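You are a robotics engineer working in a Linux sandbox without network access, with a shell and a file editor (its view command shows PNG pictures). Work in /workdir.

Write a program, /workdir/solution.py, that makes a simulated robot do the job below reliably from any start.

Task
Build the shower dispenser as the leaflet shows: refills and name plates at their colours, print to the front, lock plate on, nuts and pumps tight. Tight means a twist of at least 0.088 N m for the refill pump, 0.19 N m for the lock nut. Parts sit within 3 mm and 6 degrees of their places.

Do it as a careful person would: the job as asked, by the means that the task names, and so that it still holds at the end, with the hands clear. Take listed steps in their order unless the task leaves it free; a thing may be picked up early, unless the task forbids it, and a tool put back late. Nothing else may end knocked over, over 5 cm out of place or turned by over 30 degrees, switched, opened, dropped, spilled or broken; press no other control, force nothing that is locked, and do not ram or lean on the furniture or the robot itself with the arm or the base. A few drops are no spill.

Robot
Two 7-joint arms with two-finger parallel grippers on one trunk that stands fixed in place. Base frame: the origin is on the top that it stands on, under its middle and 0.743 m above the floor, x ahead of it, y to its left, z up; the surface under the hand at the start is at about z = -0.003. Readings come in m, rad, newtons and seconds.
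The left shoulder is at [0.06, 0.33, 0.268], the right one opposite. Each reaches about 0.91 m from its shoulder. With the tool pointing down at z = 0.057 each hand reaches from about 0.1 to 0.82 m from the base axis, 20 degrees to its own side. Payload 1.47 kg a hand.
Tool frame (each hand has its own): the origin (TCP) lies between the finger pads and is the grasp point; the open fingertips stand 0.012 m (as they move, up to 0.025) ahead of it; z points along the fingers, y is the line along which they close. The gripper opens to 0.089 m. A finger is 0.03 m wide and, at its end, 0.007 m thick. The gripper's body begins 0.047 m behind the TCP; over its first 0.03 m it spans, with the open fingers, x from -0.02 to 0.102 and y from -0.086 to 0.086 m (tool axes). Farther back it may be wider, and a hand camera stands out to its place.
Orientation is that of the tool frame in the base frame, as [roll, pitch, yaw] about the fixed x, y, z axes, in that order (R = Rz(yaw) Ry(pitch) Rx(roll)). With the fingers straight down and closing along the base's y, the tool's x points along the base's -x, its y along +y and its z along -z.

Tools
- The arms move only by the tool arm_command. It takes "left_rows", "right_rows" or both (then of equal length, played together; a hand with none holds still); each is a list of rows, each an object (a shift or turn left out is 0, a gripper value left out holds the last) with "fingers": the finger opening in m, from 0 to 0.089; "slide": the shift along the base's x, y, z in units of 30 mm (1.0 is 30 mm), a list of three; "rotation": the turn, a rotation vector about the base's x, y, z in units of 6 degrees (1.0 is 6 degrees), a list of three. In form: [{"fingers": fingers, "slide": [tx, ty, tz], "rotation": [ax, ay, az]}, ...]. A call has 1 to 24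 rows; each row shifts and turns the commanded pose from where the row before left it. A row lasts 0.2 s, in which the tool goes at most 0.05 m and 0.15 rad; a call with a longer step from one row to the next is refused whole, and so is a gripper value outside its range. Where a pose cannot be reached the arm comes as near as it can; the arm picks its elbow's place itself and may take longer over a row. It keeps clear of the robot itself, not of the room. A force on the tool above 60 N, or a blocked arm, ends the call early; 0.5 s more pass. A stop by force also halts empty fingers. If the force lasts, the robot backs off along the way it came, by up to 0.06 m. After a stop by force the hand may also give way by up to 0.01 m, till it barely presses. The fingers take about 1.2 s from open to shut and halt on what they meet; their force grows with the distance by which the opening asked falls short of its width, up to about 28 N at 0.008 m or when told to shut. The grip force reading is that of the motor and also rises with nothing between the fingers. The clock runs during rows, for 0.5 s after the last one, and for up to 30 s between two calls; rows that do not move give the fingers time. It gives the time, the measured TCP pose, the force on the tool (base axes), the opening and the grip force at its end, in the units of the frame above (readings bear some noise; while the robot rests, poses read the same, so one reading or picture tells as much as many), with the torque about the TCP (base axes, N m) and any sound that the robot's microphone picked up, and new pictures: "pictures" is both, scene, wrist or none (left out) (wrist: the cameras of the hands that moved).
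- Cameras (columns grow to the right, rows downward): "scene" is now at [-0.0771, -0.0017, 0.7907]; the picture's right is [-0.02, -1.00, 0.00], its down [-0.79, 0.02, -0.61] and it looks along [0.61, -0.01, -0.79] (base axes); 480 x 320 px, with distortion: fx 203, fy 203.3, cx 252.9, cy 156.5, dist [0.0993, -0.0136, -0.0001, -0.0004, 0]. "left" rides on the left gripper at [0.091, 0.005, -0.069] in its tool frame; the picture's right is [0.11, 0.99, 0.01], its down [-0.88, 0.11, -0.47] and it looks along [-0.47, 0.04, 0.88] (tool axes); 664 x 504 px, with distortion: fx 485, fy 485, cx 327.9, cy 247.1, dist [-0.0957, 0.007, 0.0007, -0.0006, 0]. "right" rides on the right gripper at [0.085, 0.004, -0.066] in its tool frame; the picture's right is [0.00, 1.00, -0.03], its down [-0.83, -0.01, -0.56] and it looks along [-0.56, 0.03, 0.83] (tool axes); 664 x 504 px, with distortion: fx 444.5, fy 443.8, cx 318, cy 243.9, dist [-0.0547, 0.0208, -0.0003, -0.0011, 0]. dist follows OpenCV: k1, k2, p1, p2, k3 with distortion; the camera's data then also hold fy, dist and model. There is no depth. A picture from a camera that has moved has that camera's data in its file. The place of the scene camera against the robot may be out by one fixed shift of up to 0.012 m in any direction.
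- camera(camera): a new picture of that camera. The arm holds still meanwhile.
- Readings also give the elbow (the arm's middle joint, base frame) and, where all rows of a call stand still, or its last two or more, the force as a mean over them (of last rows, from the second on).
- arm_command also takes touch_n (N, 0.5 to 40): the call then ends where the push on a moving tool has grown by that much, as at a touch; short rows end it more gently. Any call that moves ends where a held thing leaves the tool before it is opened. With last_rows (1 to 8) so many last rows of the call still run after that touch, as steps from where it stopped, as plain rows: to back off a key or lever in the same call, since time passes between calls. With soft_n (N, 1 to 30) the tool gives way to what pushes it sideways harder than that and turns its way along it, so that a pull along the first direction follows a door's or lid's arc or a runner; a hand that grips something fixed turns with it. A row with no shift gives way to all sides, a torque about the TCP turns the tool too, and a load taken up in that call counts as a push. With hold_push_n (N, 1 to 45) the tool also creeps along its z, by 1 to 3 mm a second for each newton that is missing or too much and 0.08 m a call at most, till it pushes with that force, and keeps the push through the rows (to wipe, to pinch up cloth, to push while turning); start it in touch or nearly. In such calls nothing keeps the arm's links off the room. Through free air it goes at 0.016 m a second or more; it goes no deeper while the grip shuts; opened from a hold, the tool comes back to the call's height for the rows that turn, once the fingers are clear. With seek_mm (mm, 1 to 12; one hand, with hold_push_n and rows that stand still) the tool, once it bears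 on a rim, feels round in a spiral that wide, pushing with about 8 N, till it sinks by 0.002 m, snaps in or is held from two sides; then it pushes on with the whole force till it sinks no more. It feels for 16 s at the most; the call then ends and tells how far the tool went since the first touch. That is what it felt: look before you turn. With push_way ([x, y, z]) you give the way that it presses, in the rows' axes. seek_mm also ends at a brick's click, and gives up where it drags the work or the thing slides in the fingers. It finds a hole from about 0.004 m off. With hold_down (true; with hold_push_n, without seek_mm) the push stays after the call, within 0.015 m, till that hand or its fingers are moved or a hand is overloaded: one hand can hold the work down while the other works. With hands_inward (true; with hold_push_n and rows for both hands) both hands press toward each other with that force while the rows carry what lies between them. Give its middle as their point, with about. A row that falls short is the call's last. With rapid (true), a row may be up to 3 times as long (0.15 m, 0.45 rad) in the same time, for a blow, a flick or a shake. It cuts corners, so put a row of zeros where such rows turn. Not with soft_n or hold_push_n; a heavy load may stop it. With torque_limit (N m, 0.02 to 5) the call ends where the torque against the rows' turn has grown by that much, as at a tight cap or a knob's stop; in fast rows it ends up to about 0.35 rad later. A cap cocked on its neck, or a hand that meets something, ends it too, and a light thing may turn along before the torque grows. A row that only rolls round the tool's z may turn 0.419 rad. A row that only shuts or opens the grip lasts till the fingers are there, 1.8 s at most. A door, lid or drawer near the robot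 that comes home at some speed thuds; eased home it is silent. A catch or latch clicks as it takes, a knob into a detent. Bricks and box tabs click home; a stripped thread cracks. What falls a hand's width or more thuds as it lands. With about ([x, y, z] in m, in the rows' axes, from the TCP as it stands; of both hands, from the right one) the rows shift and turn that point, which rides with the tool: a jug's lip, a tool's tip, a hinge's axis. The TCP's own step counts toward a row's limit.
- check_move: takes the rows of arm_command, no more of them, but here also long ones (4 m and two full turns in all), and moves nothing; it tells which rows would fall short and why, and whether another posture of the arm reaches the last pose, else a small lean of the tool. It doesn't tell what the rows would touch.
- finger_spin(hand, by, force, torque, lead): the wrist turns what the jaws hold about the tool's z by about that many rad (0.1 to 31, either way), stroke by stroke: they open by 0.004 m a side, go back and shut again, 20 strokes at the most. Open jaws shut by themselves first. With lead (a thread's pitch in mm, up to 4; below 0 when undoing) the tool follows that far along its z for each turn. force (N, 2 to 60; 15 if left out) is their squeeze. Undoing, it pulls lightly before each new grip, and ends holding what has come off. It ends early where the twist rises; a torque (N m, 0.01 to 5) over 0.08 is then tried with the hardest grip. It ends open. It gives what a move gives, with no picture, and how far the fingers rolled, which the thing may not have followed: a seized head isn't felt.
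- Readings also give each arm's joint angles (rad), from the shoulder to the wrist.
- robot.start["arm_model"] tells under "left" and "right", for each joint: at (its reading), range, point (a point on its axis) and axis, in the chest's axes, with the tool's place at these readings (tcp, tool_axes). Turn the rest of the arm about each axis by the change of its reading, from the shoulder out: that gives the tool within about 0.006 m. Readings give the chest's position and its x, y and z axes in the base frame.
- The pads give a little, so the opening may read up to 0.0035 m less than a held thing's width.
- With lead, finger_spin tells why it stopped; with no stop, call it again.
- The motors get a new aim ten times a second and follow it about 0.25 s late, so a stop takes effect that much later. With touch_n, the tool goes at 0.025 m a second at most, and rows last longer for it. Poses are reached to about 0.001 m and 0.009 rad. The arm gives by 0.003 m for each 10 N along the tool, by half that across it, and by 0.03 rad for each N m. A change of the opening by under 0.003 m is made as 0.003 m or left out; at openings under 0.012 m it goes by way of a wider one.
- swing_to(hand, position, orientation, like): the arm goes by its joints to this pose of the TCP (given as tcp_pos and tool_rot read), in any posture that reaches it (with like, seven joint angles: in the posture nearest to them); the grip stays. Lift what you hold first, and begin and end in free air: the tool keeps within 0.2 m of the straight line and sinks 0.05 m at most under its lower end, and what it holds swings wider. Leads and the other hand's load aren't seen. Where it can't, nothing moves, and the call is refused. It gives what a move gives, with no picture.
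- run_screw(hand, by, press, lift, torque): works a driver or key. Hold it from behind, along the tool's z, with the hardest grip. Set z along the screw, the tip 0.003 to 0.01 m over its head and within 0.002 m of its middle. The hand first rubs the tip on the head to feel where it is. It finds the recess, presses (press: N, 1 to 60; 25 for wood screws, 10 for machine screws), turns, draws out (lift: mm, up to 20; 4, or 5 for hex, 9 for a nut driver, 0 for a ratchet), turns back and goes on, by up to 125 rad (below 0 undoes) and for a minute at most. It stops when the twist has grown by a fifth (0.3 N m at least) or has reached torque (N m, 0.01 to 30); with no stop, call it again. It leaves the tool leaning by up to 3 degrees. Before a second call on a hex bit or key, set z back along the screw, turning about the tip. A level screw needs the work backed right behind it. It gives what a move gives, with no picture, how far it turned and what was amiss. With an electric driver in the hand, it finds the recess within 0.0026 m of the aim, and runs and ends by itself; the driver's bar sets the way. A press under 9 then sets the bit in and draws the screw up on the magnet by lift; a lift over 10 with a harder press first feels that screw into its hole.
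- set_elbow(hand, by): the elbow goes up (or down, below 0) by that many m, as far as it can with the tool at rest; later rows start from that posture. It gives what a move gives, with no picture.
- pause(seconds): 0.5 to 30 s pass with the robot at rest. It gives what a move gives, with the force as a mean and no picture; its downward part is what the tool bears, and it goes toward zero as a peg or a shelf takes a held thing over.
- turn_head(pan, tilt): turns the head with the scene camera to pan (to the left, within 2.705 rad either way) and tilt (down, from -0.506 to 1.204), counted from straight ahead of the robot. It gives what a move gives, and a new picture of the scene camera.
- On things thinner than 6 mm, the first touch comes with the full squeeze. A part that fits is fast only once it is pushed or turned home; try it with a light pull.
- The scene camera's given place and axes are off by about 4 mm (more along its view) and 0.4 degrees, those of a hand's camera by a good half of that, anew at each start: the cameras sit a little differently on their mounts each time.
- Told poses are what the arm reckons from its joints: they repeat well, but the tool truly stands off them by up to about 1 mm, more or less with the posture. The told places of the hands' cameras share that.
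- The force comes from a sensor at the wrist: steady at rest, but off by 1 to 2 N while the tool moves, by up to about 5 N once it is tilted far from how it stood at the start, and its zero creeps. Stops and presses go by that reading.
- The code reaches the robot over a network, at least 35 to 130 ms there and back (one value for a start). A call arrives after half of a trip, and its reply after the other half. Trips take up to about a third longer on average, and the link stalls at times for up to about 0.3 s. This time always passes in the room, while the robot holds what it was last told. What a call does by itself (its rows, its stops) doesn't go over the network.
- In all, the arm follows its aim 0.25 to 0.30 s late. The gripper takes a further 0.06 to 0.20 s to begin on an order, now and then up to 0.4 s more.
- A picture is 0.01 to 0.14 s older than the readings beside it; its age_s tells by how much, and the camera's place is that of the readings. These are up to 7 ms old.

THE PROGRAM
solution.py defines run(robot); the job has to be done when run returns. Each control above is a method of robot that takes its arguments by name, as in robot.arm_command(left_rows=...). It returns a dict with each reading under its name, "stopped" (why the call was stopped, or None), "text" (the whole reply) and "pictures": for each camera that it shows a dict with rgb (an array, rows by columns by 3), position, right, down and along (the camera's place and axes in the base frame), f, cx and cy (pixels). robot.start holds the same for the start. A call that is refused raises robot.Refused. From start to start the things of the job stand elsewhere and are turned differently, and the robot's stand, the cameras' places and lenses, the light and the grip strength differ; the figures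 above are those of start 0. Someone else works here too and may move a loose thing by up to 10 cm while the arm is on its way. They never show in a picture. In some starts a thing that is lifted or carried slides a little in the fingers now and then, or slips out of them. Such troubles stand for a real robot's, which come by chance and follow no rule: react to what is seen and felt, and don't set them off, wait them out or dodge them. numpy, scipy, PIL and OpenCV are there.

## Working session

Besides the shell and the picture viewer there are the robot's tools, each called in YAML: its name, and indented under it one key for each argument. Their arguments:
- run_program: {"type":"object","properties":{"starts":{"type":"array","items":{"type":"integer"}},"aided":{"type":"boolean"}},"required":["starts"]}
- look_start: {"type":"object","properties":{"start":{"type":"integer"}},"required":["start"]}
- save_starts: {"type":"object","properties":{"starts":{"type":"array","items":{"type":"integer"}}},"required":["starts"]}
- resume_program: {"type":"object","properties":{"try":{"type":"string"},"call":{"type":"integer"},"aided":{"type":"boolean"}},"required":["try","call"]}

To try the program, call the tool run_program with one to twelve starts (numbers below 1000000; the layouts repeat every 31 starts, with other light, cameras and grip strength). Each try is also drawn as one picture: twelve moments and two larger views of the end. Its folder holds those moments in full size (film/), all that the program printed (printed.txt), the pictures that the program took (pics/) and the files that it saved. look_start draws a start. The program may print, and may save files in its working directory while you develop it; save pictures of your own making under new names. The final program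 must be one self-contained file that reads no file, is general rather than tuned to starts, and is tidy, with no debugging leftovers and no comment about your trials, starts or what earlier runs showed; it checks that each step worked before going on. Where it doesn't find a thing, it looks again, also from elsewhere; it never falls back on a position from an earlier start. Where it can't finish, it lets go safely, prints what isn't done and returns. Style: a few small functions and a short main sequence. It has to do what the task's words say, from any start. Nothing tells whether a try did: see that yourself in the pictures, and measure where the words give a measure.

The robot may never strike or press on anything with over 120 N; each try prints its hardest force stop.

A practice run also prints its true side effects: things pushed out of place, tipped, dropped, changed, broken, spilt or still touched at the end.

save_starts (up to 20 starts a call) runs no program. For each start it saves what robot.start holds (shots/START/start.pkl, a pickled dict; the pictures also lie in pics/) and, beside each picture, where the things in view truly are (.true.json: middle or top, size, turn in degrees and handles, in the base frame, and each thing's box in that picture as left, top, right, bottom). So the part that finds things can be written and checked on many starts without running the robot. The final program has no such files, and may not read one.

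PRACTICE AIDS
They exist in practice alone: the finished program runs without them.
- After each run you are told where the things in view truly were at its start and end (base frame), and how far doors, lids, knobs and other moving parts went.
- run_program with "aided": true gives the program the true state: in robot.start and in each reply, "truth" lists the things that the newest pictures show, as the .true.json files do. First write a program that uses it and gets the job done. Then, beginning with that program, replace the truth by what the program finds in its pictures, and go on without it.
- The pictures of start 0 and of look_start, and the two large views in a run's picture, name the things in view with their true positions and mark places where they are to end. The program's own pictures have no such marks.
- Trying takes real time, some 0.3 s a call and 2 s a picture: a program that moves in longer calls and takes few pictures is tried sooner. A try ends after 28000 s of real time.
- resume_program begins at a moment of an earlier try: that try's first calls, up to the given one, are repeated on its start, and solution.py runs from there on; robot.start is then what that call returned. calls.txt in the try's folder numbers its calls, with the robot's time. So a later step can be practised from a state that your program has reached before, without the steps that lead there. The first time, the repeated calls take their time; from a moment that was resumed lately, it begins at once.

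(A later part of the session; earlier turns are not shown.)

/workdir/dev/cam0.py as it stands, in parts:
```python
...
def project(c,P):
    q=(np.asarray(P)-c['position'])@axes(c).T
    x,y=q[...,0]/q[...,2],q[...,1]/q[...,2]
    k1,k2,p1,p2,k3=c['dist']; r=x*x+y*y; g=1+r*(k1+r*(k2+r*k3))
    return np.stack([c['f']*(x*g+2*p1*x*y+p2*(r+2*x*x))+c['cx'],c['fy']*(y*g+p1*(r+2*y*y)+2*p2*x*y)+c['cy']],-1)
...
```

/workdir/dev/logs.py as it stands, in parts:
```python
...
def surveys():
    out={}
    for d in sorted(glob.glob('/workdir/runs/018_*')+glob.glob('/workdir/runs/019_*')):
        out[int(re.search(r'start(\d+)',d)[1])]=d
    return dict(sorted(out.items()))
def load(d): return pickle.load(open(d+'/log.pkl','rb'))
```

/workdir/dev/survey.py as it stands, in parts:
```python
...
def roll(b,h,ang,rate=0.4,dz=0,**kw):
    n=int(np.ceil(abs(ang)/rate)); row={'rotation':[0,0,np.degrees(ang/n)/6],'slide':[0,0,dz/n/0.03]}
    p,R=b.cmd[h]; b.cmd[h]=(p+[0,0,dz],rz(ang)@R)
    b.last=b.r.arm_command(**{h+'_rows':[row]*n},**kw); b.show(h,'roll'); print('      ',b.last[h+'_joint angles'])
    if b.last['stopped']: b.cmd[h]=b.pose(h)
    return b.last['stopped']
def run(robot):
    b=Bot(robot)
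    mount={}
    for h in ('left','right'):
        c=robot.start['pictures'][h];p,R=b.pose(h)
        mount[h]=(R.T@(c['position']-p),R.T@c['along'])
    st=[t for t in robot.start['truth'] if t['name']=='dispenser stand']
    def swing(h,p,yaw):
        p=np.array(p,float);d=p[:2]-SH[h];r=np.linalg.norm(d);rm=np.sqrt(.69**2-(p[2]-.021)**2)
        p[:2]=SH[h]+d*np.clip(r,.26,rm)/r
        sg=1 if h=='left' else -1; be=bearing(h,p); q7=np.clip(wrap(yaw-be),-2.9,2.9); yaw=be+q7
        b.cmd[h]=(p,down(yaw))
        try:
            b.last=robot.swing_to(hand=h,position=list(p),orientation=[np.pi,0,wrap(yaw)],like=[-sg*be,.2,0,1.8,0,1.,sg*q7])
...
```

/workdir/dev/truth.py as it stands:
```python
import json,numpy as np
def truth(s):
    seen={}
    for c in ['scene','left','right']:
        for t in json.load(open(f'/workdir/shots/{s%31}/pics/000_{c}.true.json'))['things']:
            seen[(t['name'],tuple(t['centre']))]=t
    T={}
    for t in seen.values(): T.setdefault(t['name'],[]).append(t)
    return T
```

View /workdir/pics/m.png

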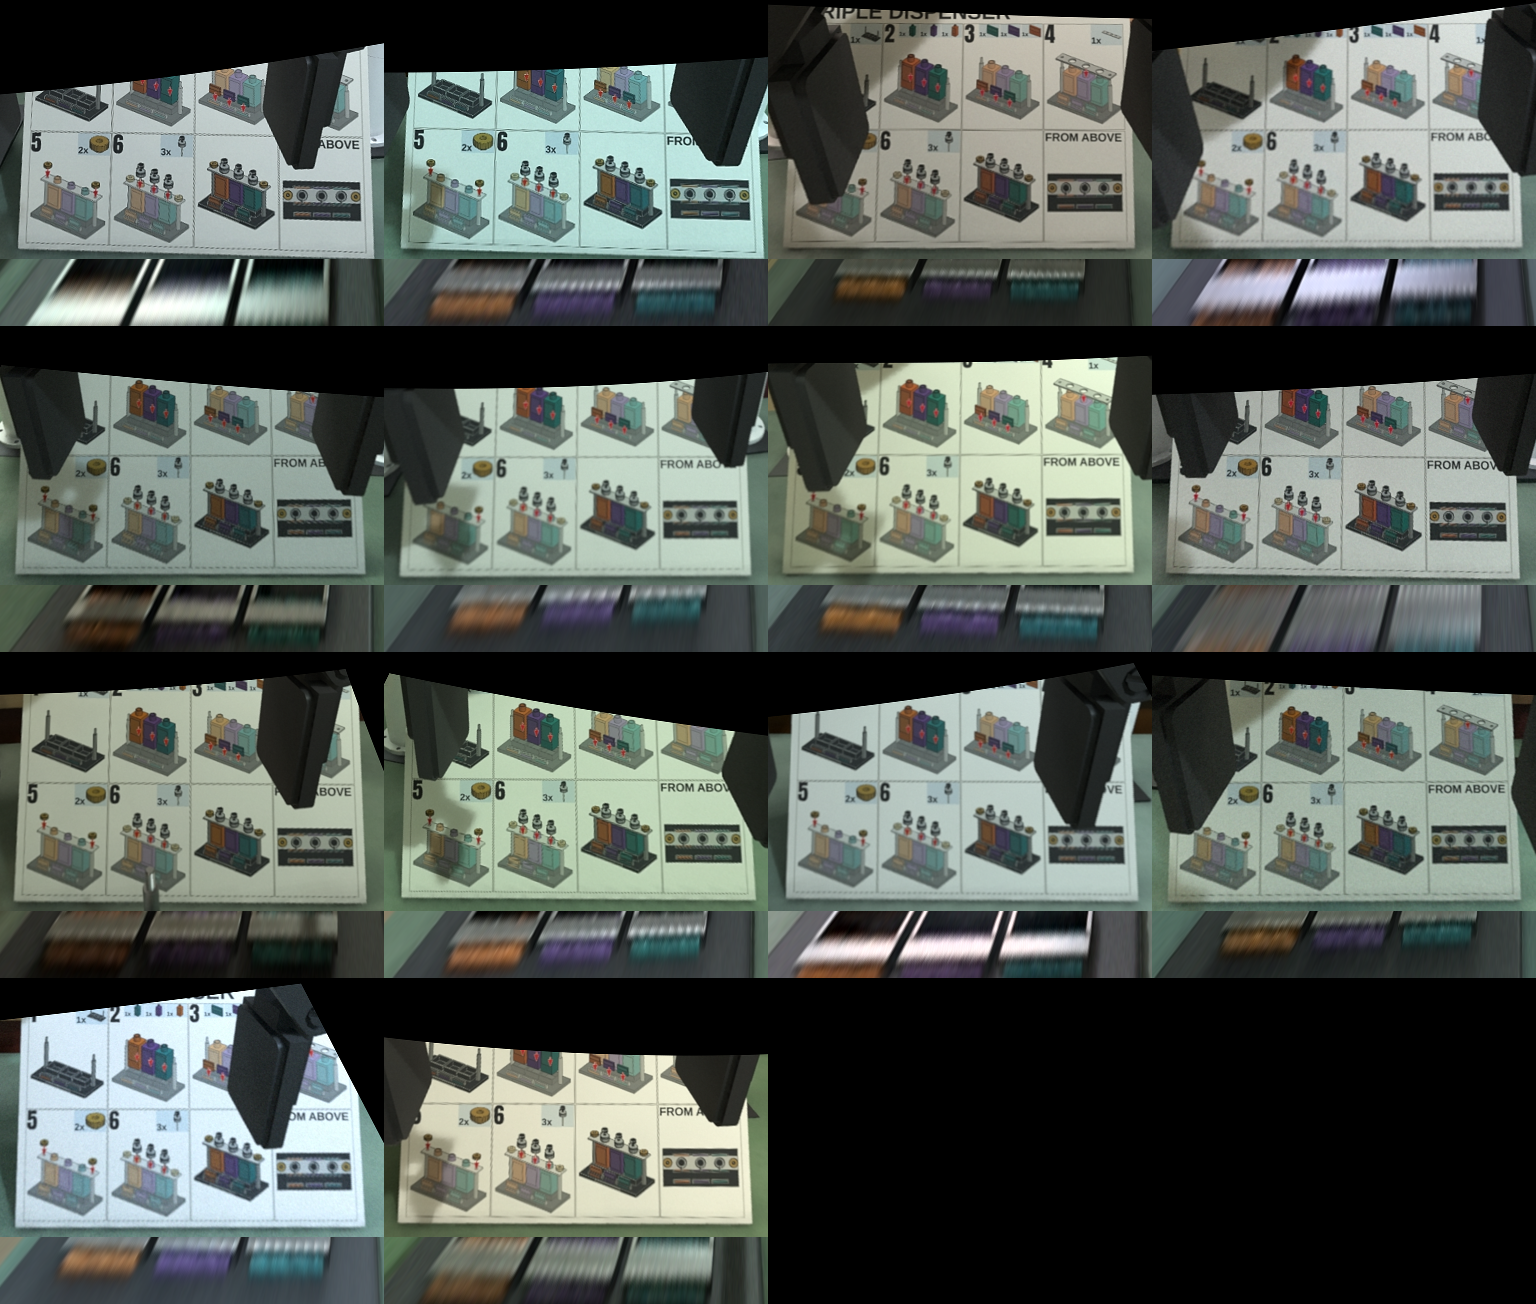

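```bash
mkdir -p /workdir/src && cd /workdir && cat > src/a_geometry.py <<'E'
"""Builds the shower dispenser: refills, name plates, lock plate, nuts, pumps.

Lengths are in mm and poses are 4x4 matrices in the base frame. A part's own
frame has z up and its front towards -y.
"""
from collections import namedtuple
from dataclasses import dataclass
from itertools import permutations, product

import cv2
import numpy as np
from numpy import pi
from numpy.linalg import inv, norm
from scipy.spatial.transform import Rotation

# ---------------------------------------------------------------- geometry

UP = np.array([0.0, 0.0, 1.0])

# An upright prism: middle, half sizes, height range, corner radius, rim radius.
Solid = namedtuple('Solid', 'x y hx hy z0 z1 r fillet hole', defaults=(0, 0, False))


def rod(x, r, z0, z1, fillet=0, hole=False):
    return Solid(x, 0, r, r, z0, z1, r, fillet, hole)


def frame(x=0, y=0, z=0, rx=0, ry=0, rz=0):
    pose = np.eye(4)
    pose[:3, :3] = cv2.Rodrigues(np.array([rx, ry, rz], float))[0]
    pose[:3, 3] = x, y, z
    return pose


def apply(pose, points):
    return np.asarray(points) @ pose[:3, :3].T + pose[:3, 3]


def unit(v):
    return v / np.maximum(norm(v, axis=-1, keepdims=True), 1e-12)


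def wrap(angle):
    return (angle + pi) % (2 * pi) - pi


def heading(v):
    return np.arctan2(v[1], v[0])


def turn_between(a, b):
    return Rotation.from_matrix(b[:3, :3] @ a[:3, :3].T).as_rotvec()


def solid_distance(s, points):
    a = np.abs(points[..., 0] - s.x) - (s.hx - s.r)
    b = np.abs(points[..., 1] - s.y) - (s.hy - s.r)
    side = np.hypot(np.maximum(a, 0), np.maximum(b, 0)) + np.minimum(np.maximum(a, b), 0) - s.r
    end = np.maximum(s.z0 - points[..., 2], points[..., 2] - s.z1)
    return np.hypot(np.maximum(side, 0), np.maximum(end, 0)) + np.minimum(np.maximum(side, end), 0)


def hidden(shape, points, eye):
    """Which of the points the shape hides from the eye."""
    result = np.zeros(len(points), bool)
    rays = eye - points + 1e-6
    for s in shape:
        if not s.hole:
            box = np.array([[s.x - s.hx, s.y - s.hy, s.z0], [s.x + s.hx, s.y + s.hy, s.z1]])
            cuts = (box[:, None] - points) / rays
            enter, leave = np.maximum(cuts.min(0).max(1), 0), np.minimum(cuts.max(0).min(1), 1)
            k = np.flatnonzero(enter < leave)
            inside = points[k] + rays[k] * np.linspace(enter[k], leave[k], 7)[1:-1, :, None]
            result[k] |= (solid_distance(s, inside) < -0.2 - 0.45 * s.fillet).any(0)
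    return result


CORNERS = np.array([[1, 1, 0], [-1, 1, 0], [-1, -1, 0], [1, -1, 0]])


def spread(length, gap):
    count = int(np.ceil(length / gap))
    return (np.arange(count) + 0.5) / max(count, 1)


def rim_edges(s, eye, gap):
    """Points and tangents of a solid's upper and lower rim as the eye sees them."""
    corners = CORNERS * [s.hx - s.r, s.hy - s.r, 0] + [s.x, s.y, 0]
    ring = []
    for q, (a, b) in enumerate(zip(corners, np.roll(corners, -1, 0))):
        ring += [(a, q + t) for t in spread(s.r * 2, gap)]
        ring += [(a + (b - a) * t, q + 1) for t in spread(norm(b - a), gap)]
    core, quarter = map(np.array, zip(*ring))
    out = np.stack([np.cos(quarter * pi / 2), np.sin(quarter * pi / 2), 0 * quarter], 1)
    along = np.cross(UP, out)
    for z, up in ((s.z1, 1), (s.z0, -1))[:1 if s.hole else 2]:
        points = core + out * (s.r - s.fillet) + UP * (z - up * s.fillet)
        normal = unit(np.cross(along, points - eye))
        normal *= np.sign(np.sum(normal * (out + up * UP), 1))[:, None]
        keep = (s.fillet < 1.5) | (normal[:, 2] * up > -0.1) & (np.sum(normal * out, 1) > -0.1)
        yield (points + normal * s.fillet)[keep], along[keep]


def side_edges(s, eye, gap):
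    """Points and tangents of a solid's upright edges as the eye sees them."""
    height = s.z1 - s.z0 - 2 * s.fillet
    line = np.outer(s.z0 + s.fillet + height * spread(height, gap), UP)
    for corner in CORNERS:
        core = corner * [s.hx - s.r, s.hy - s.r, 0] + [s.x, s.y, 0]
        side = unit(np.cross(UP, core - eye))
        side *= np.sign(side @ corner)
        if not s.hole and (s.r < 1.5 or (side * corner >= 0).all()):
            yield line + core + side * s.r, 0 * line + UP


def outline(shape, eye, gap, edges=(rim_edges, side_edges)):
    pieces = [piece for s in shape for kind in edges for piece in kind(s, eye, gap)]
    points, tangents = map(np.vstack, zip(*pieces))
    seen = ~hidden(shape, points, eye)
    return points[seen], tangents[seen]


E
cat > dev/t1.py <<'E'
import sys; sys.path.insert(0,'/workdir/dev')
from truth import *; from logs import *; from mont import mont
exec(open('/workdir/src/a_geometry.py').read())
from cam0 import project
np.set_printoptions(precision=2,suppress=True,linewidth=200)
def col(c,P):
    uv=project(c,np.array(P)/1000).reshape(-1,2); ok=(uv>5).all(1)&(uv<[658,330]).all(1)
    if not ok.all(): return None
    return np.median(cv2.blur(c['rgb'],(3,3))[uv[:,1].round().astype(int),uv[:,0].round().astype(int)],0)
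def ch(c): l=np.log(np.array(c)+8.); return np.stack([l[...,0]-l[...,1],l[...,2]-l[...,1]],-1)
for s,d in surveys().items():
  L=load(d);T=truth(s)
  for h in ('right','left'):
    V=[r['pictures'][h] for _,hh,r in L if hh==h]
    def pose(t): return frame(*np.array([*t['centre'][:2],t['foot_top_z'][0]])*1000,rz=np.radians(t['yaw']))@np.diag([sc,sc,sc,1])
    sc=T['dispenser stand'][0]['size'][0]/.222
    def c(name,P):
        a=[x for x in (col(v,apply(pose(T[name][0]),P)) for v in V) if x is not None]
        return np.median(ch(a),0) if a else np.zeros(2)*np.nan
    w=c('shower dispenser leaflet',[[x,-92,10] for x in (-60,-20,20,60)])
    fin=np.median([ch(np.median(v['rgb'][-40:][v['rgb'][-40:].sum(2)<200],0)) for v in V],0)
    allm=np.median([ch(np.median(v['rgb'][:300].reshape(-1,3),0)) for v in V[3:7]],0)
    print(s,h[0],'white',w,'stand',c('dispenser stand',[[x,-40,13] for x in (-100,-95,95,100)])-w,'table',allm-w,*[c(n+' refill',[[x,y,98] for x in (-15,15) for y in (-15,15)])-w for n in ('shampoo','conditioner','body wash')],c('lock nut',[[8,0,14],[-8,0,14],[0,8,14]])-w)
E
python3 dev/t1.py
```

```text
1 r white [-0.1  -0.12] stand [-0.03  0.06] table [-0.13 -0.03] [ 0.42 -0.48] [0.27 0.49] [-0.23  0.06] [nan nan]
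1 l white [-0.07 -0.01] stand [-0.02  0.05] table [-0.13 -0.04] [nan nan] [nan nan] [nan nan] [ 0.18 -0.67]
2 r white [-0.05  0.01] stand [-0.02  0.04] table [-0.11 -0.1 ] [ 0.49 -0.97] [0.18 0.31] [-0.67  0.07] [ 0.13 -0.65]
2 l white [-0.19 -0.03] stand [-0.02  0.04] table [-0.12 -0.09] [nan nan] [nan nan] [nan nan] [ 0.16 -0.71]
3 r white [-0.05 -0.13] stand [-0.02  0.06] table [-0.08 -0.06] [ 0.49 -0.56] [0.26 0.45] [-0.71  0.04] [ 0.18 -0.57]
3 l white [ 0.01 -0.09] stand [-0.02  0.04] table [-0.08 -0.08] [nan nan] [nan nan] [nan nan] [ 0.26 -0.63]
4 r white [0.   0.08] stand [-0.03  0.05] table [-0.14 -0.03] [ 0.54 -0.74] [0.27 0.54] [-0.6   0.05] [nan nan]
4 l white [-0.03 -0.03] stand [-0.03  0.06] table [-0.14 -0.03] [nan nan] [nan nan] [nan nan] [ 0.19 -0.58]
6 r white [-0.06 -0.11] stand [-0.01  0.04] table [-0.13 -0.09] [ 0.58 -0.66] [0.28 0.53] [-0.81 -0.04] [nan nan]
6 l white [-0.11 -0.05] stand [0.02 0.01] table [-0.11 -0.09] [nan nan] [nan nan] [nan nan] [ 0.18 -0.66]
9 r white [-0.06 -0.03] stand [-0.03  0.05] table [-0.1  -0.02] [ 0.52 -1.17] [0.34 0.64] [-0.94  0.15] [nan nan]
9 l white [-0.09 -0.08] stand [-0.02  0.04] table [-0.1  -0.04] [nan nan] [0.3  0.62] [nan nan] [ 0.18 -0.63]
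11 r white [-0.06 -0.03] stand [-0.03  0.05] table [-0.09  0.  ] [ 0.4 -0.5] [0.27 0.5 ] [-0.55  0.08] [nan nan]
11 l white [-0.1  -0.14] stand [0.02 0.06] table [-0.05 -0.02] [nan nan] [nan nan] [nan nan] [ 0.21 -0.55]
13 r white [-0.05 -0.03] stand [-0.03  0.09] table [-0.11 -0.03] [ 0.54 -0.73] [0.3  0.61] [-0.89  0.07] [nan nan]
13 l white [-0.05 -0.04] stand [-0.04  0.07] table [-0.1  -0.04] [nan nan] [nan nan] [nan nan] [ 0.27 -0.64]
17 r white [-0.02 -0.16] stand [0.01 0.06] table [-0.06 -0.05] [ 0.52 -0.39] [0.3  0.48] [-0.65  0.02] [nan nan]
17 l white [-0.05 -0.12] stand [0.03 0.05] table [-0.06 -0.04] [nan nan] [nan nan] [nan nan] [ 0.21 -0.68]
18 r white [-0.03 -0.03] stand [-0.05  0.04] table [-0.12 -0.12] [ 0.53 -0.64] [0.24 0.5 ] [-0.66  0.05] [ 0.16 -0.64]
18 l white [-0.11 -0.15] stand [-0.03  0.05] table [-0.12 -0.09] [nan nan] [nan nan] [nan nan] [ 0.26 -0.66]
20 r white [ 0.03 -0.03] stand [-0.03  0.05] table [-0.1  -0.04] [ 0.52 -0.77] [0.28 0.52] [-0.85  0.04] [ 0.22 -0.65]
20 l white [-0.09 -0.03] stand [-0.    0.05] table [-0.09 -0.04] [ 0.54 -0.8 ] [0.26 0.51] [nan nan] [ 0.22 -0.62]
21 r white [-0.08 -0.07] stand [-0.01  0.05] table [-0.15 -0.03] [ 0.47 -0.48] [0.25 0.47] [-0.73  0.01] [nan nan]
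21 l white [-0.09 -0.08] stand [-0.03  0.03] table [-0.15 -0.04] [nan nan] [nan nan] [nan nan] [ 0.22 -0.78]
26 r white [-0.09  0.02] stand [-0.02  0.04] table [-0.1  -0.09] [ 0.51 -0.68] [0.28 0.56] [-0.78  0.06] [nan nan]
26 l white [-0.1   0.05] stand [-0.03  0.03] table [-0.1  -0.09] [nan nan] [0.25 0.51] [nan nan] [ 0.22 -0.62]
27 r white [-0.07 -0.11] stand [-0.02  0.04] table [-0.16 -0.14] [ 0.47 -0.66] [0.25 0.5 ] [-0.74  0.07] [ 0.17 -0.59]
27 l white [-0.01 -0.12] stand [-0.01  0.03] table [-0.15 -0.16] [ 0.52 -0.51] [nan nan] [-0.7   0.04] [ 0.22 -0.61]
```

```bash
cd /workdir && cat > src/b_parts.py <<'E'
# ---------------------------------------------------------------- the parts, at nominal size

BAYS, POSTS = (-56, 0, 56), (-97.4, 97.4)
DECK, SLOT_Y, SLOT_TOP, POCKET_TOP, POST_TOP, STUD_TOP = 13, -53.2, 24.8, 32.8, 112.1, 133
SHAPES = {
    'stand': [Solid(0, -13.9, 110.8, 53.9, 3.3, DECK, 2, 2)]
    + [Solid(x, 0, 26.3, 26.3, DECK, POCKET_TOP) for x in BAYS]
    + [Solid(x, 0, 23.4, 23.4, DECK, POCKET_TOP, hole=True) for x in BAYS]
    + [Solid(x, SLOT_Y, 25.15, 6, DECK, SLOT_TOP) for x in BAYS]
    + [Solid(x, SLOT_Y, 22.15, 2.95, DECK, SLOT_TOP, hole=True) for x in BAYS]
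    + [rod(x, 6.73, DECK, POST_TOP) for x in POSTS]
    + [rod(x, 3.95, POST_TOP, STUD_TOP, 1) for x in POSTS],
    'refill': [Solid(0, 0, 22.35, 22.35, 0, 98.5, 4, 4), rod(0, 11.75, 98.5, 117.2, 1),
               rod(0, 7.6, 50, 117.2, hole=True)],
    'name plate': [Solid(0, 0, 21.4, 2.35, 0, 31.1, 0.8, 0.8)],
    'lock plate': [Solid(0, 0, 110, 19.5, 0, 5)]
    + [rod(x, 13.3, 0, 5, hole=True) for x in BAYS]
    + [rod(x, 4.8, 0, 5, hole=True) for x in POSTS],
    'nut': [rod(0, 13, 0, 14, 1), rod(0, 4.5, 0, 14, hole=True)],
    'pump': [rod(0, 15.2, 0, 16.4, 1), rod(0, 10.6, 29.3, 39.7, 1), rod(0, 4, 16.4, 29.3),
             rod(0, 2.5, -50, 0), Solid(0, -13, 2.5, 9, 32.8, 37.8, 2.4, 2.4)],
    'holder': [rod(0, 10.75, 0, 64), rod(0, 5.5, 0, 64, hole=True)],
    'leaflet': [Solid(0, 146, 210, 146, 0, 3)],
}
# Colours as log(red / green), log(blue / green).
COLOURS = {'orange': (0.53, -0.68), 'purple': (0.29, 0.47), 'teal': (-0.72, 0.01)}


E
cat > src/c_vision.py <<'E'
@dataclass(eq=False)
class Thing:
    kind: str
    pose: np.ndarray
    size: float = 1.0
    colour: str = None

    @property
    def shape(self):
        return [Solid(*np.multiply(s[:8], self.size), s.hole) for s in SHAPES[self.kind]]

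    def at(self, pose):
        return Thing(self.kind, pose, self.size, self.colour)


def fingertip(width):
    return np.sqrt(55 ** 2 - (width / 2 - 9) ** 2) - 30


def sample(image, pixels):
    pixels = pixels.astype(np.float32)
    return cv2.remap(image, pixels[..., 0], pixels[..., 1], cv2.INTER_LINEAR)


class View:
    """One picture of a hand camera."""

    def __init__(self, picture, arm):
        self.lens, self.arm = picture, arm
        self.tool, width = arm.pose, arm.width
        axes = np.transpose([picture['right'], picture['down'], picture['along']])
        self.told = frame(*np.multiply(picture['position'], 1000), *Rotation.from_matrix(axes).as_rotvec())
        self.tone = cv2.GaussianBlur(picture['rgb'].astype(np.float32), (0, 0), 0.8)
        self.clear = np.pad(np.ones(np.subtract(self.tone.shape[:2], 10), np.float32), 5)
        for side in (-1, 1):
            for x, out, back in ((16, 8, -1.5), (9, 14, 8)):
                box = product((-x, x), side * (width / 2 + np.array([-0.3, out])), fingertip(width) - np.array([back, 60]))
                cv2.fillConvexPoly(self.clear, cv2.convexHull(self.pixels(apply(self.tool, list(box))).astype(np.int32)), 0)

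    @property
    def pose(self):
        return self.told @ self.arm.mount_error

    def project(self, points):
        """Pixels of points given in the camera's axes."""
        x, y = np.moveaxis(np.clip(points[..., :2] / np.maximum(points[..., 2:], 1), -1.3, 1.3), -1, 0)
        k1, k2, p1, p2, k3 = self.lens['dist']
        r = x * x + y * y
        gain = 1 + r * (k1 + r * (k2 + r * k3))
        u = x * gain + 2 * p1 * x * y + p2 * (r + 2 * x * x)
        v = y * gain + p1 * (r + 2 * y * y) + 2 * p2 * x * y
        return np.stack([self.lens['f'] * u + self.lens['cx'], self.lens['fy'] * v + self.lens['cy']], -1)

    def pixels(self, points):
        return self.project(apply(inv(self.pose), points))

    def sees(self, points, others=()):
        if not len(points):
            return np.zeros(0, bool)
        seen = sample(self.clear, self.pixels(points)[None])[0] > 0.9
        for other in others:
            back = inv(other.pose)
            seen &= ~hidden(other.shape, apply(back, points), apply(back, self.pose[:3, 3]))
        return seen

    def chroma(self, points):
        level = np.log(sample(self.tone, self.pixels(points)) + 8)
        return level[..., ::2] - level[..., 1:2] - self.arm.cast

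    def likeness(self, points, colour):
        """How much (0 to 1) the picture has that colour at a grid of points."""
        a, b = unit(COLOURS[colour])
        along, across = np.moveaxis(self.chroma(points) @ [[a, -b], [b, a]], -1, 0)
        return np.clip((along - 0.13 - 1.2 * np.abs(across)) / 0.15, 0, 1)

    def nearest_edges(self, pixels, normals, reach):
        """Distance along each normal to the likeliest edge, and its strength (0 to 1)."""
        steps = np.arange(-reach - 1, reach + 1.01, 0.5)
        lines = pixels[:, None] + normals[:, None] * steps[:, None]
        along = (normals[:, ::-1] * [1, -1])[:, None]
        profile = np.sqrt(sum(sample(self.tone, lines + k * along) for k in (-2, -1, 0, 1, 2)) / 5 + 20)
        slope = norm(profile[:, 2:] - profile[:, :-2], axis=2)
        before, here, after = slope[:, :-2], slope[:, 1:-1], slope[:, 2:]
        score = ((here > before) & (here >= after)) * np.sqrt(here) * np.exp(-(steps[2:-2] / reach) ** 2)
        offset = steps[2:-2] + 0.25 * (after - before) / np.maximum(2 * here - before - after, 1e-6)
        best = np.arange(len(score)), score.argmax(1)
        strength = (score[best] > 0) * np.clip((here[best] - 0.1) / 0.3, 0, 1)
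        return np.where(strength > 0, offset[best], 0), strength


def fit_edges(thing, views, others, in_camera, sigma, reaches):
    """Fits the parameters x of in_camera(x, view), the thing's pose in each camera, to the pictures' edges.

    Returns x and the share of the thing's outline that lies on an edge."""
    x, share = np.zeros(len(sigma)), 0
    for reach in reaches:
        misses, slopes, strengths = [], [], []
        for view in views:
            pose = in_camera(x * sigma, view)
            mm = norm(pose[:3, 3]) / view.lens['f']
            points, tangents = outline(thing.shape, inv(pose)[:3, 3], 4 * mm)
            seen = view.sees(apply(view.pose @ pose, points), others)
            if seen.any():
                points, tangents = points[seen], tangents[seen]
                pixels = view.project(apply(pose, points))
                normals = unit(view.project(apply(pose, points + tangents / 10)) - pixels)[:, ::-1] * [1, -1]
                miss, strength = view.nearest_edges(pixels, normals, reach)
                nudged = [view.project(apply(in_camera((x + dx) * sigma, view), points)) for dx in np.eye(len(x)) / 100]
                slopes.append(100 * np.sum((nudged - pixels) * normals, 2).T)
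                misses.append(miss)
                strengths.append(strength)
        if not misses:
            return x * sigma, 0
        miss, slope, strength = map(np.concatenate, (misses, slopes, strengths))
        step = 0 * x
        for _ in range(6):
            weight = strength / (1 + ((miss - slope @ step) / (reach / 3)) ** 2) ** 2
            step = np.linalg.solve(slope.T @ (slope * weight[:, None]) + np.eye(len(x)), slope.T @ (weight * miss) - x)
        x = x + step
        share = np.sum(strength * (np.abs(miss - slope @ step) < 1.2)) / (len(miss) + 8)
    return x * sigma, share


def refine(thing, views, others=(), sigma=(3, 3, 1, 0, 0, 0.05), reaches=(8, 6, 4, 3, 2, 2)):
    """The thing where the pictures show it, and how well it fits there."""
    middle = frame(*thing.pose[:3, 3])

    def moved(x):
        return middle @ frame(*x) @ inv(middle) @ thing.pose

    x, share = fit_edges(thing, views, others, lambda x, view: inv(view.pose) @ moved(x), np.array(sigma), reaches)
    return thing.at(moved(x)), share


def level_map(views, grid, colour):
    """What the pictures agree on in a level plane: edge direction (as a doubled angle) and colour."""
    total, count = 0, 0
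    for view in views:
        pixels = view.pixels(grid)
        seen = cv2.erode(sample(view.clear, pixels), None)
        flat = np.sqrt(sample(view.tone, pixels) + 20)
        slope = cv2.Sobel(flat, -1, 0, 1) + 1j * cv2.Sobel(flat, -1, 1, 0)
        twice = np.sum(slope * slope, 2)
        real, imag, power = (cv2.GaussianBlur(m, (0, 0), 0.8) for m in (twice.real, twice.imag, np.abs(twice)))
        likeness = view.likeness(grid, colour) if colour else seen
        total = total + seen * np.array([(real + 1j * imag) / (power + 12), likeness], np.complex64)
        count = count + seen
    return total / (count + 0.5)


def search(thing, views, low, high, cell, yaws):
    """Likely poses, best first, of a thing that rests as given, anywhere between two corners."""
    grid = np.moveaxis(np.mgrid[low[0]:high[0]:cell, low[1]:high[1]:cell, 0:1][..., 0], 0, -1)
    extent = max(s.hx + s.hy for s in thing.shape)
    points, tangents = outline(thing.shape, apply(inv(thing.pose), [1, 2, 1e4]), 1.5 + extent / 15)
    points, tangents = apply(thing.pose, points), tangents @ thing.pose[:3, :3].T
    level = np.abs(tangents[:, 2]) < 0.5
    points, tangents = points[level], tangents[level] @ [1, 1j, 0]
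    heights = np.round(points[:, 2] / 3) * 3
    margin = int(norm(points[:, :2], axis=1).max() / cell) + 2
    maps = {z: np.pad(level_map(views, grid + UP * z, thing.colour), [(0, 0)] + [(margin, margin)] * 2)
            for z in set(heights)}
    rows, columns = grid.shape[:2]
    scores = []
    for turn in np.exp(1j * yaws):
        edges = colour = 0
        for point, tangent, z in zip(points @ [1, 1j, 0] * turn / cell, tangents * turn, heights):
            i, j = margin + round(point.real), margin + round(point.imag)
            edges = edges + maps[z][0, i:i + rows, j:j + columns] * np.complex64(-tangent.conj() ** 2)
            colour = colour + maps[z][1, i:i + rows, j:j + columns]
        scores.append(edges.real * np.sqrt(np.abs(colour.real)) / len(points) ** 1.5)
    best, yaw = np.max(scores, 0), yaws[np.argmax(scores, 0)]
    while True:
        top = np.unravel_index(best.argmax(), best.shape)
        yield thing.at(frame(*grid[top], rz=yaw[top]) @ thing.pose), best[top]
        best[norm(grid - grid[top], axis=2) < 15] = -1


E
cat > dev/off.py <<'E'
import sys,time; sys.path.insert(0,'/workdir/dev')
from truth import *; from logs import *; from mont import mont
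from types import SimpleNamespace as NS
for f in ('a_geometry','b_parts','c_vision'): exec(open(f'/workdir/src/{f}.py').read())
np.set_printoptions(precision=2,suppress=True,linewidth=200)
def views_of(d):
    arms={h:NS(mount_error=np.eye(4),cast=np.array([-.08,-.02]),name=h) for h in ('left','right')};V=[]
    for l,h,r in load(d):
        a=arms[h];a.pose=frame(*np.multiply(l[h+'_tcp_pos'],1000),*Rotation.from_euler('xyz',l[h+'_tool_rot']).as_rotvec());a.width=l[h+'_width']*1000
        V.append(View(r['pictures'][h],a))
    return arms,V
def true_things(s):
    T=truth(s);sc=T['dispenser stand'][0]['size'][0]/.222;out=[]
    for n,ts in T.items():
        for t in ts:
            P=frame(*np.array([*t['centre'][:2],t['foot_top_z'][0]])*1000,rz=np.radians(t.get('yaw',0))) if 'foot_top_z' in t else None
            col={'sha':'orange','con':'purple','bod':'teal'}.get(n[:3])
            if n=='dispenser stand': out.append(Thing('stand',P@frame(0,13.5*sc),sc))
            elif col: out.append(Thing('refill' if 'refill' in n else 'name plate',P,sc,col))
            elif n=='lock plate': out.append(Thing(n,P,sc))
            elif n=='lock nut': out.append(Thing('nut',P,sc))
            elif n=='refill pump': out.append(Thing('pump',P@frame(0,3.5*sc,50*sc),sc))
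            elif 'leaflet' in n: out.append(Thing('leaflet',P@frame(0,-96.5,rx=np.radians(25))))
    return out
def overlay(v,things,others=(),size=400,pad=15):
    UV=[]
    for t in things:
        P,_=outline(t.shape,apply(inv(t.pose),v.pose[:3,3]),2.5);P=apply(t.pose,P);UV.append(v.pixels(P[v.sees(P,others)]))
    uv=np.vstack(UV)
    if len(uv)<3: return np.zeros((10,10,3),np.uint8)
    lo=np.maximum(uv.min(0)-pad,0).astype(int);hi=(uv.max(0)+pad).astype(int)
    im=v.lens['rgb'][lo[1]:hi[1],lo[0]:hi[0]];z=size/max(im.shape)
    im=cv2.resize((255*(im/255)**0.75).astype(np.uint8),None,fx=z,fy=z,interpolation=cv2.INTER_CUBIC)
    for p in (uv-lo+.5)*z-.5: cv2.circle(im,tuple(np.round(p*16).astype(int)),14,(255,0,0),-1,cv2.LINE_AA,4)
    return im
def yaw_of(t): return np.degrees(heading(t.pose[:,0]))
E
cat > dev/t2.py <<'E'
from off import *
cal={}
for s,d in surveys().items():
    arms,V=views_of(d);T=true_things(s);tr=[t for t in T if t.kind=='stand'][0]
    t0=time.time();c=[]
    for size in (.96,1.0,1.04):
        g=search(Thing('stand',frame(z=-4),size),V[:3],(250,-330),(780,330),3,np.arange(0,2*pi,pi/45)); c.append(next(g))
    st,sc=max(c,key=lambda a:a[1]);t1=time.time()
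    print(s,np.round([a[1] for a in c],2),(st.pose-tr.pose)[:3,3],round(yaw_of(st)-yaw_of(tr),1),st.size,round(tr.size,3),'t',round(t1-t0,1))
    A=[arms['right'],arms['left']]
    def in_camera(x,v):
        k=5+6*[a is v.arm for a in A].index(True)
        return inv(v.pose@frame(*x[k:k+6]))@st.pose@frame(*x[:3],rz=x[3])@np.diag([1+x[4]]*3+[1])
    for name,W in (('all',V[:7]+V[14:21]),('low',V[3:7]+V[17:21])):
        x,sh=fit_edges(st,W,(),in_camera,np.array([5,5,5,.05,.03]+[3,3,5,.005,.005,.005]*2),(12,10,8,6,4,4,3,3,2,2))
        f=Thing('stand',st.pose@frame(*x[:3],rz=x[3]),st.size*(1+x[4]))
        print('    ',name,round(sh,2),(f.pose-tr.pose)[:3,3],round(yaw_of(f)-yaw_of(tr),1),round(f.size,4),x[5:8],np.degrees(x[8:11]),x[11:14],np.degrees(x[14:]),round(time.time()-t1,1))
        if name=='all': cal[s]=(f.pose,f.size,frame(*x[5:11]),frame(*x[11:]))
pickle.dump(cal,open('/workdir/dev/cal.pkl','wb'))
E
cd dev && python3 t2.py
```

```text
1 [0.39 0.39 0.39] [-2.92 -2.24  1.  ] 1.0 1.0 1.032 t 6.1
     all 0.78 [ 0.48  0.13 -2.28] 0.4 1.0271 [-2.65  0.84 -1.84] [-0.22 -0.18  0.07] [ 0.81 -1.76 -0.74] [0.08 0.13 0.04] 2.4
     low 0.74 [ 0.54  0.14 -3.49] 0.5 1.0299 [-2.09  0.62 -1.93] [-0.12 -0.31 -0.36] [ 0.9  -2.16 -0.63] [ 0.1   0.13 -0.09] 3.9
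2 [0.37 0.41 0.46] [-1.    1.32  3.  ] 0.0 1.04 1.063 t 6.0
     all 0.76 [0.29 0.58 1.32] 0.1 1.0658 [ 2.11  0.8  -8.8 ] [-0.37 -0.61 -0.53] [-0.06  0.16  4.98] [-0.14  0.15 -0.05] 2.4
     low 0.74 [0.18 0.71 2.14] -0.5 1.0543 [-1.05  2.43 -6.76] [-0.17 -0.07  0.07] [0.94 0.02 7.51] [-0.18 -0.09  0.41] 4.0
3 [0.38 0.37 0.33] [ 0.44 -1.46 -3.  ] -1.0 0.96 0.946 t 6.1
     all 0.87 [ 0.35 -0.64 -0.96] -0.4 0.9451 [-1.33 -1.97  1.45] [0.12 0.04 0.23] [-0.78 -1.41  0.93] [-0.01 -0.05 -0.25] 2.5
     low 0.86 [ 0.26 -0.43  2.43] -0.6 0.9327 [-0.73 -1.44  2.8 ] [-0.04 -0.1   0.4 ] [-0.56  0.35  1.29] [ 0.06 -0.07 -0.05] 4.0
4 [0.39 0.42 0.41] [-1.27 -0.1  -3.  ] 1.0 1.0 0.995 t 6.1
     all 0.82 [ 0.05  0.4  -1.52] 0.2 0.9895 [-1.24 -0.5   4.  ] [ 0.08 -0.21  0.23] [ 1.29 -3.74  2.71] [-0.3   0.28  0.28] 2.3
     low 0.84 [-0.11  0.33 -0.13] -0.1 0.9781 [-0.34 -1.07  6.25] [-0.11 -0.41  0.41] [ 2.   -3.13  4.87] [-0.26  0.1   0.45] 3.8
6 [0.41 0.37 0.33] [ 2.42  0.89 -3.  ] -2.0 0.96 0.95 t 6.1
     all 0.7 [ 0.2   0.5  -0.23] -0.4 0.9481 [-0.37  0.4   4.41] [-0.31  0.28  0.17] [-1.35 -1.87 -2.8 ] [-0.14  0.09 -0.75] 2.4
     low 0.7 [ 0.24  0.74 -5.83] -0.3 0.9595 [-0.66 -2.7   5.19] [-0.38  0.32  0.13] [ 0.86  0.64 -2.2 ] [ 0.41 -0.37 -0.09] 3.9
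9 [0.46 0.43 0.36] [-1.4  -2.43  1.  ] 0.0 0.96 0.968 t 6.2
     all 0.72 [ 0.11 -0.96 -1.  ] 0.3 0.9674 [-0.34 -0.35 -2.11] [ 0.01  0.05 -0.01] [-3.68  0.17 -5.23] [-0.36  0.44  0.13] 2.2
     low 0.71 [-0.08 -1.01 -1.43] 0.3 0.9743 [-0.34 -0.27 -3.98] [0.01 0.05 0.04] [-0.38 -0.42 -5.95] [-0.43 -0.19 -0.09] 3.7
11 [0.34 0.39 0.43] [ 0.98  1.04 -3.  ] 0.0 1.04 1.063 t 6.2
     all 0.77 [-0.18  0.93  3.64] -0.2 1.0568 [-0.63  1.37 -2.63] [-0.01  0.22 -0.19] [-3.08 -1.33 -4.07] [-0.22  0.01 -0.29] 2.5
     low 0.79 [-0.04  1.34  8.  ] -2.0 1.0132 [3.77 1.16 6.08] [-0.1  -0.92  1.17] [0.39 0.78 5.48] [ 0.03 -0.81  1.25] 4.1
13 [0.38 0.43 0.43] [-1.22 -5.35  5.  ] 1.0 1.04 1.041 t 6.2
     all 0.88 [-0.78 -0.04  4.27] 0.0 1.0381 [-2.33  0.82 -4.8 ] [-0.18 -0.23 -0.03] [-2.45  0.8  -3.3 ] [-0.21  0.09  0.15] 2.5
     low 0.87 [-0.44  0.19 12.15] 0.1 1.0118 [-2.21  3.53 -4.21] [-0.21 -0.22  0.  ] [-2.32  3.67 -2.49] [-0.22  0.09  0.13] 4.1
17 [0.35 0.39 0.45] [1.25 0.67 3.  ] -1.0 1.04 1.063 t 6.2
     all 0.83 [0.88 0.6  3.57] -0.2 1.0639 [-1.27  1.56  0.02] [0.06 0.03 0.17] [-0.72  2.5  -4.44] [-0.06 -0.19 -0.01] 2.5
     low 0.83 [ 0.87  1.36 -9.31] 0.1 1.122 [-0.79 -2.76 -5.53] [ 0.12  0.1  -0.06] [ -1.47  -2.34 -10.99] [-0.02 -0.07 -0.27] 4.3
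18 [0.42 0.38 0.34] [-2.34  1.49 -2.  ] 0.0 0.96 0.946 t 6.2
     all 0.88 [-0.4   0.14 -1.95] 0.3 0.9479 [-1.81 -1.74 -2.49] [-0.27  0.24  0.28] [ 0.43 -2.13  3.72] [ 0.    0.15 -0.13] 2.4
     low 0.89 [-0.46  0.22 -0.64] 0.2 0.943 [-1.36 -1.62 -1.78] [-0.35  0.16  0.36] [ 1.01 -1.42  4.08] [ 0.05  0.02 -0.07] 3.9
20 [0.37 0.4  0.4 ] [-1.59 -2.95  0.  ] -2.0 1.0 1.009 t 6.1
     all 0.87 [-0.02  0.03 -0.17] 0.4 1.0077 [-4.71 -2.28  1.76] [-0.02 -0.12 -0.07] [-1.51 -2.31 -0.16] [-0.14  0.23 -0.18] 2.2
     low 0.86 [-0.17 -0.18  1.44] -0.3 0.9977 [-2.89 -1.6   3.59] [ 0.02 -0.53  0.52] [ 0.15 -1.55  1.42] [-0.09 -0.16  0.43] 3.6
21 [0.41 0.39 0.35] [-3.2   0.19  4.  ] 0.0 0.96 0.977 t 6.0
     all 0.88 [-0.55  0.24 -2.54] 0.2 0.9719 [-0.53 -1.97 -2.16] [-0.09  0.05  0.16] [-0.52 -2.31  4.78] [-0.15  0.09  0.16] 2.2
     low 0.86 [-0.11  0.49  4.1 ] 0.0 0.9378 [ 0.49 -0.06  3.61] [-0.19 -0.17  0.31] [-0.22 -0.26  9.93] [-0.21 -0.01  0.33] 3.6
26 [0.37 0.4  0.43] [ 0.53 -2.83 -3.  ] -1.0 1.04 1.032 t 6.1
     all 0.87 [ 0.09 -0.41 -1.85] -0.1 1.03 [-1.7  -2.21 -0.06] [-0.04  0.26  0.02] [-0.93 -0.37 -3.04] [-0.1  -0.17  0.01] 2.3
     low 0.88 [ 0.07 -0.45 -1.3 ] -0.1 1.0337 [-1.5  -2.41 -1.55] [-0.17  0.22  0.06] [-0.9  -0.18 -4.56] [-0.15 -0.18  0.06] 3.7
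27 [0.38 0.41 0.43] [ 0.19  0.71 -3.  ] 1.0 1.04 1.041 t 6.2
     all 0.84 [0.75 0.73 2.03] -0.1 1.0387 [-3.38  1.79 -5.14] [-0.19  0.04 -0.09] [ 0.44 -1.09  2.14] [ 0.13 -0.13  0.07] 2.5
     low 0.84 [ 1.16  1.37 -5.47] -0.1 1.0911 [ -4.03  -0.22 -14.22] [-0.16  0.14 -0.02] [-0.03 -2.87 -6.05] [ 0.16 -0.11  0.18] 3.9
```

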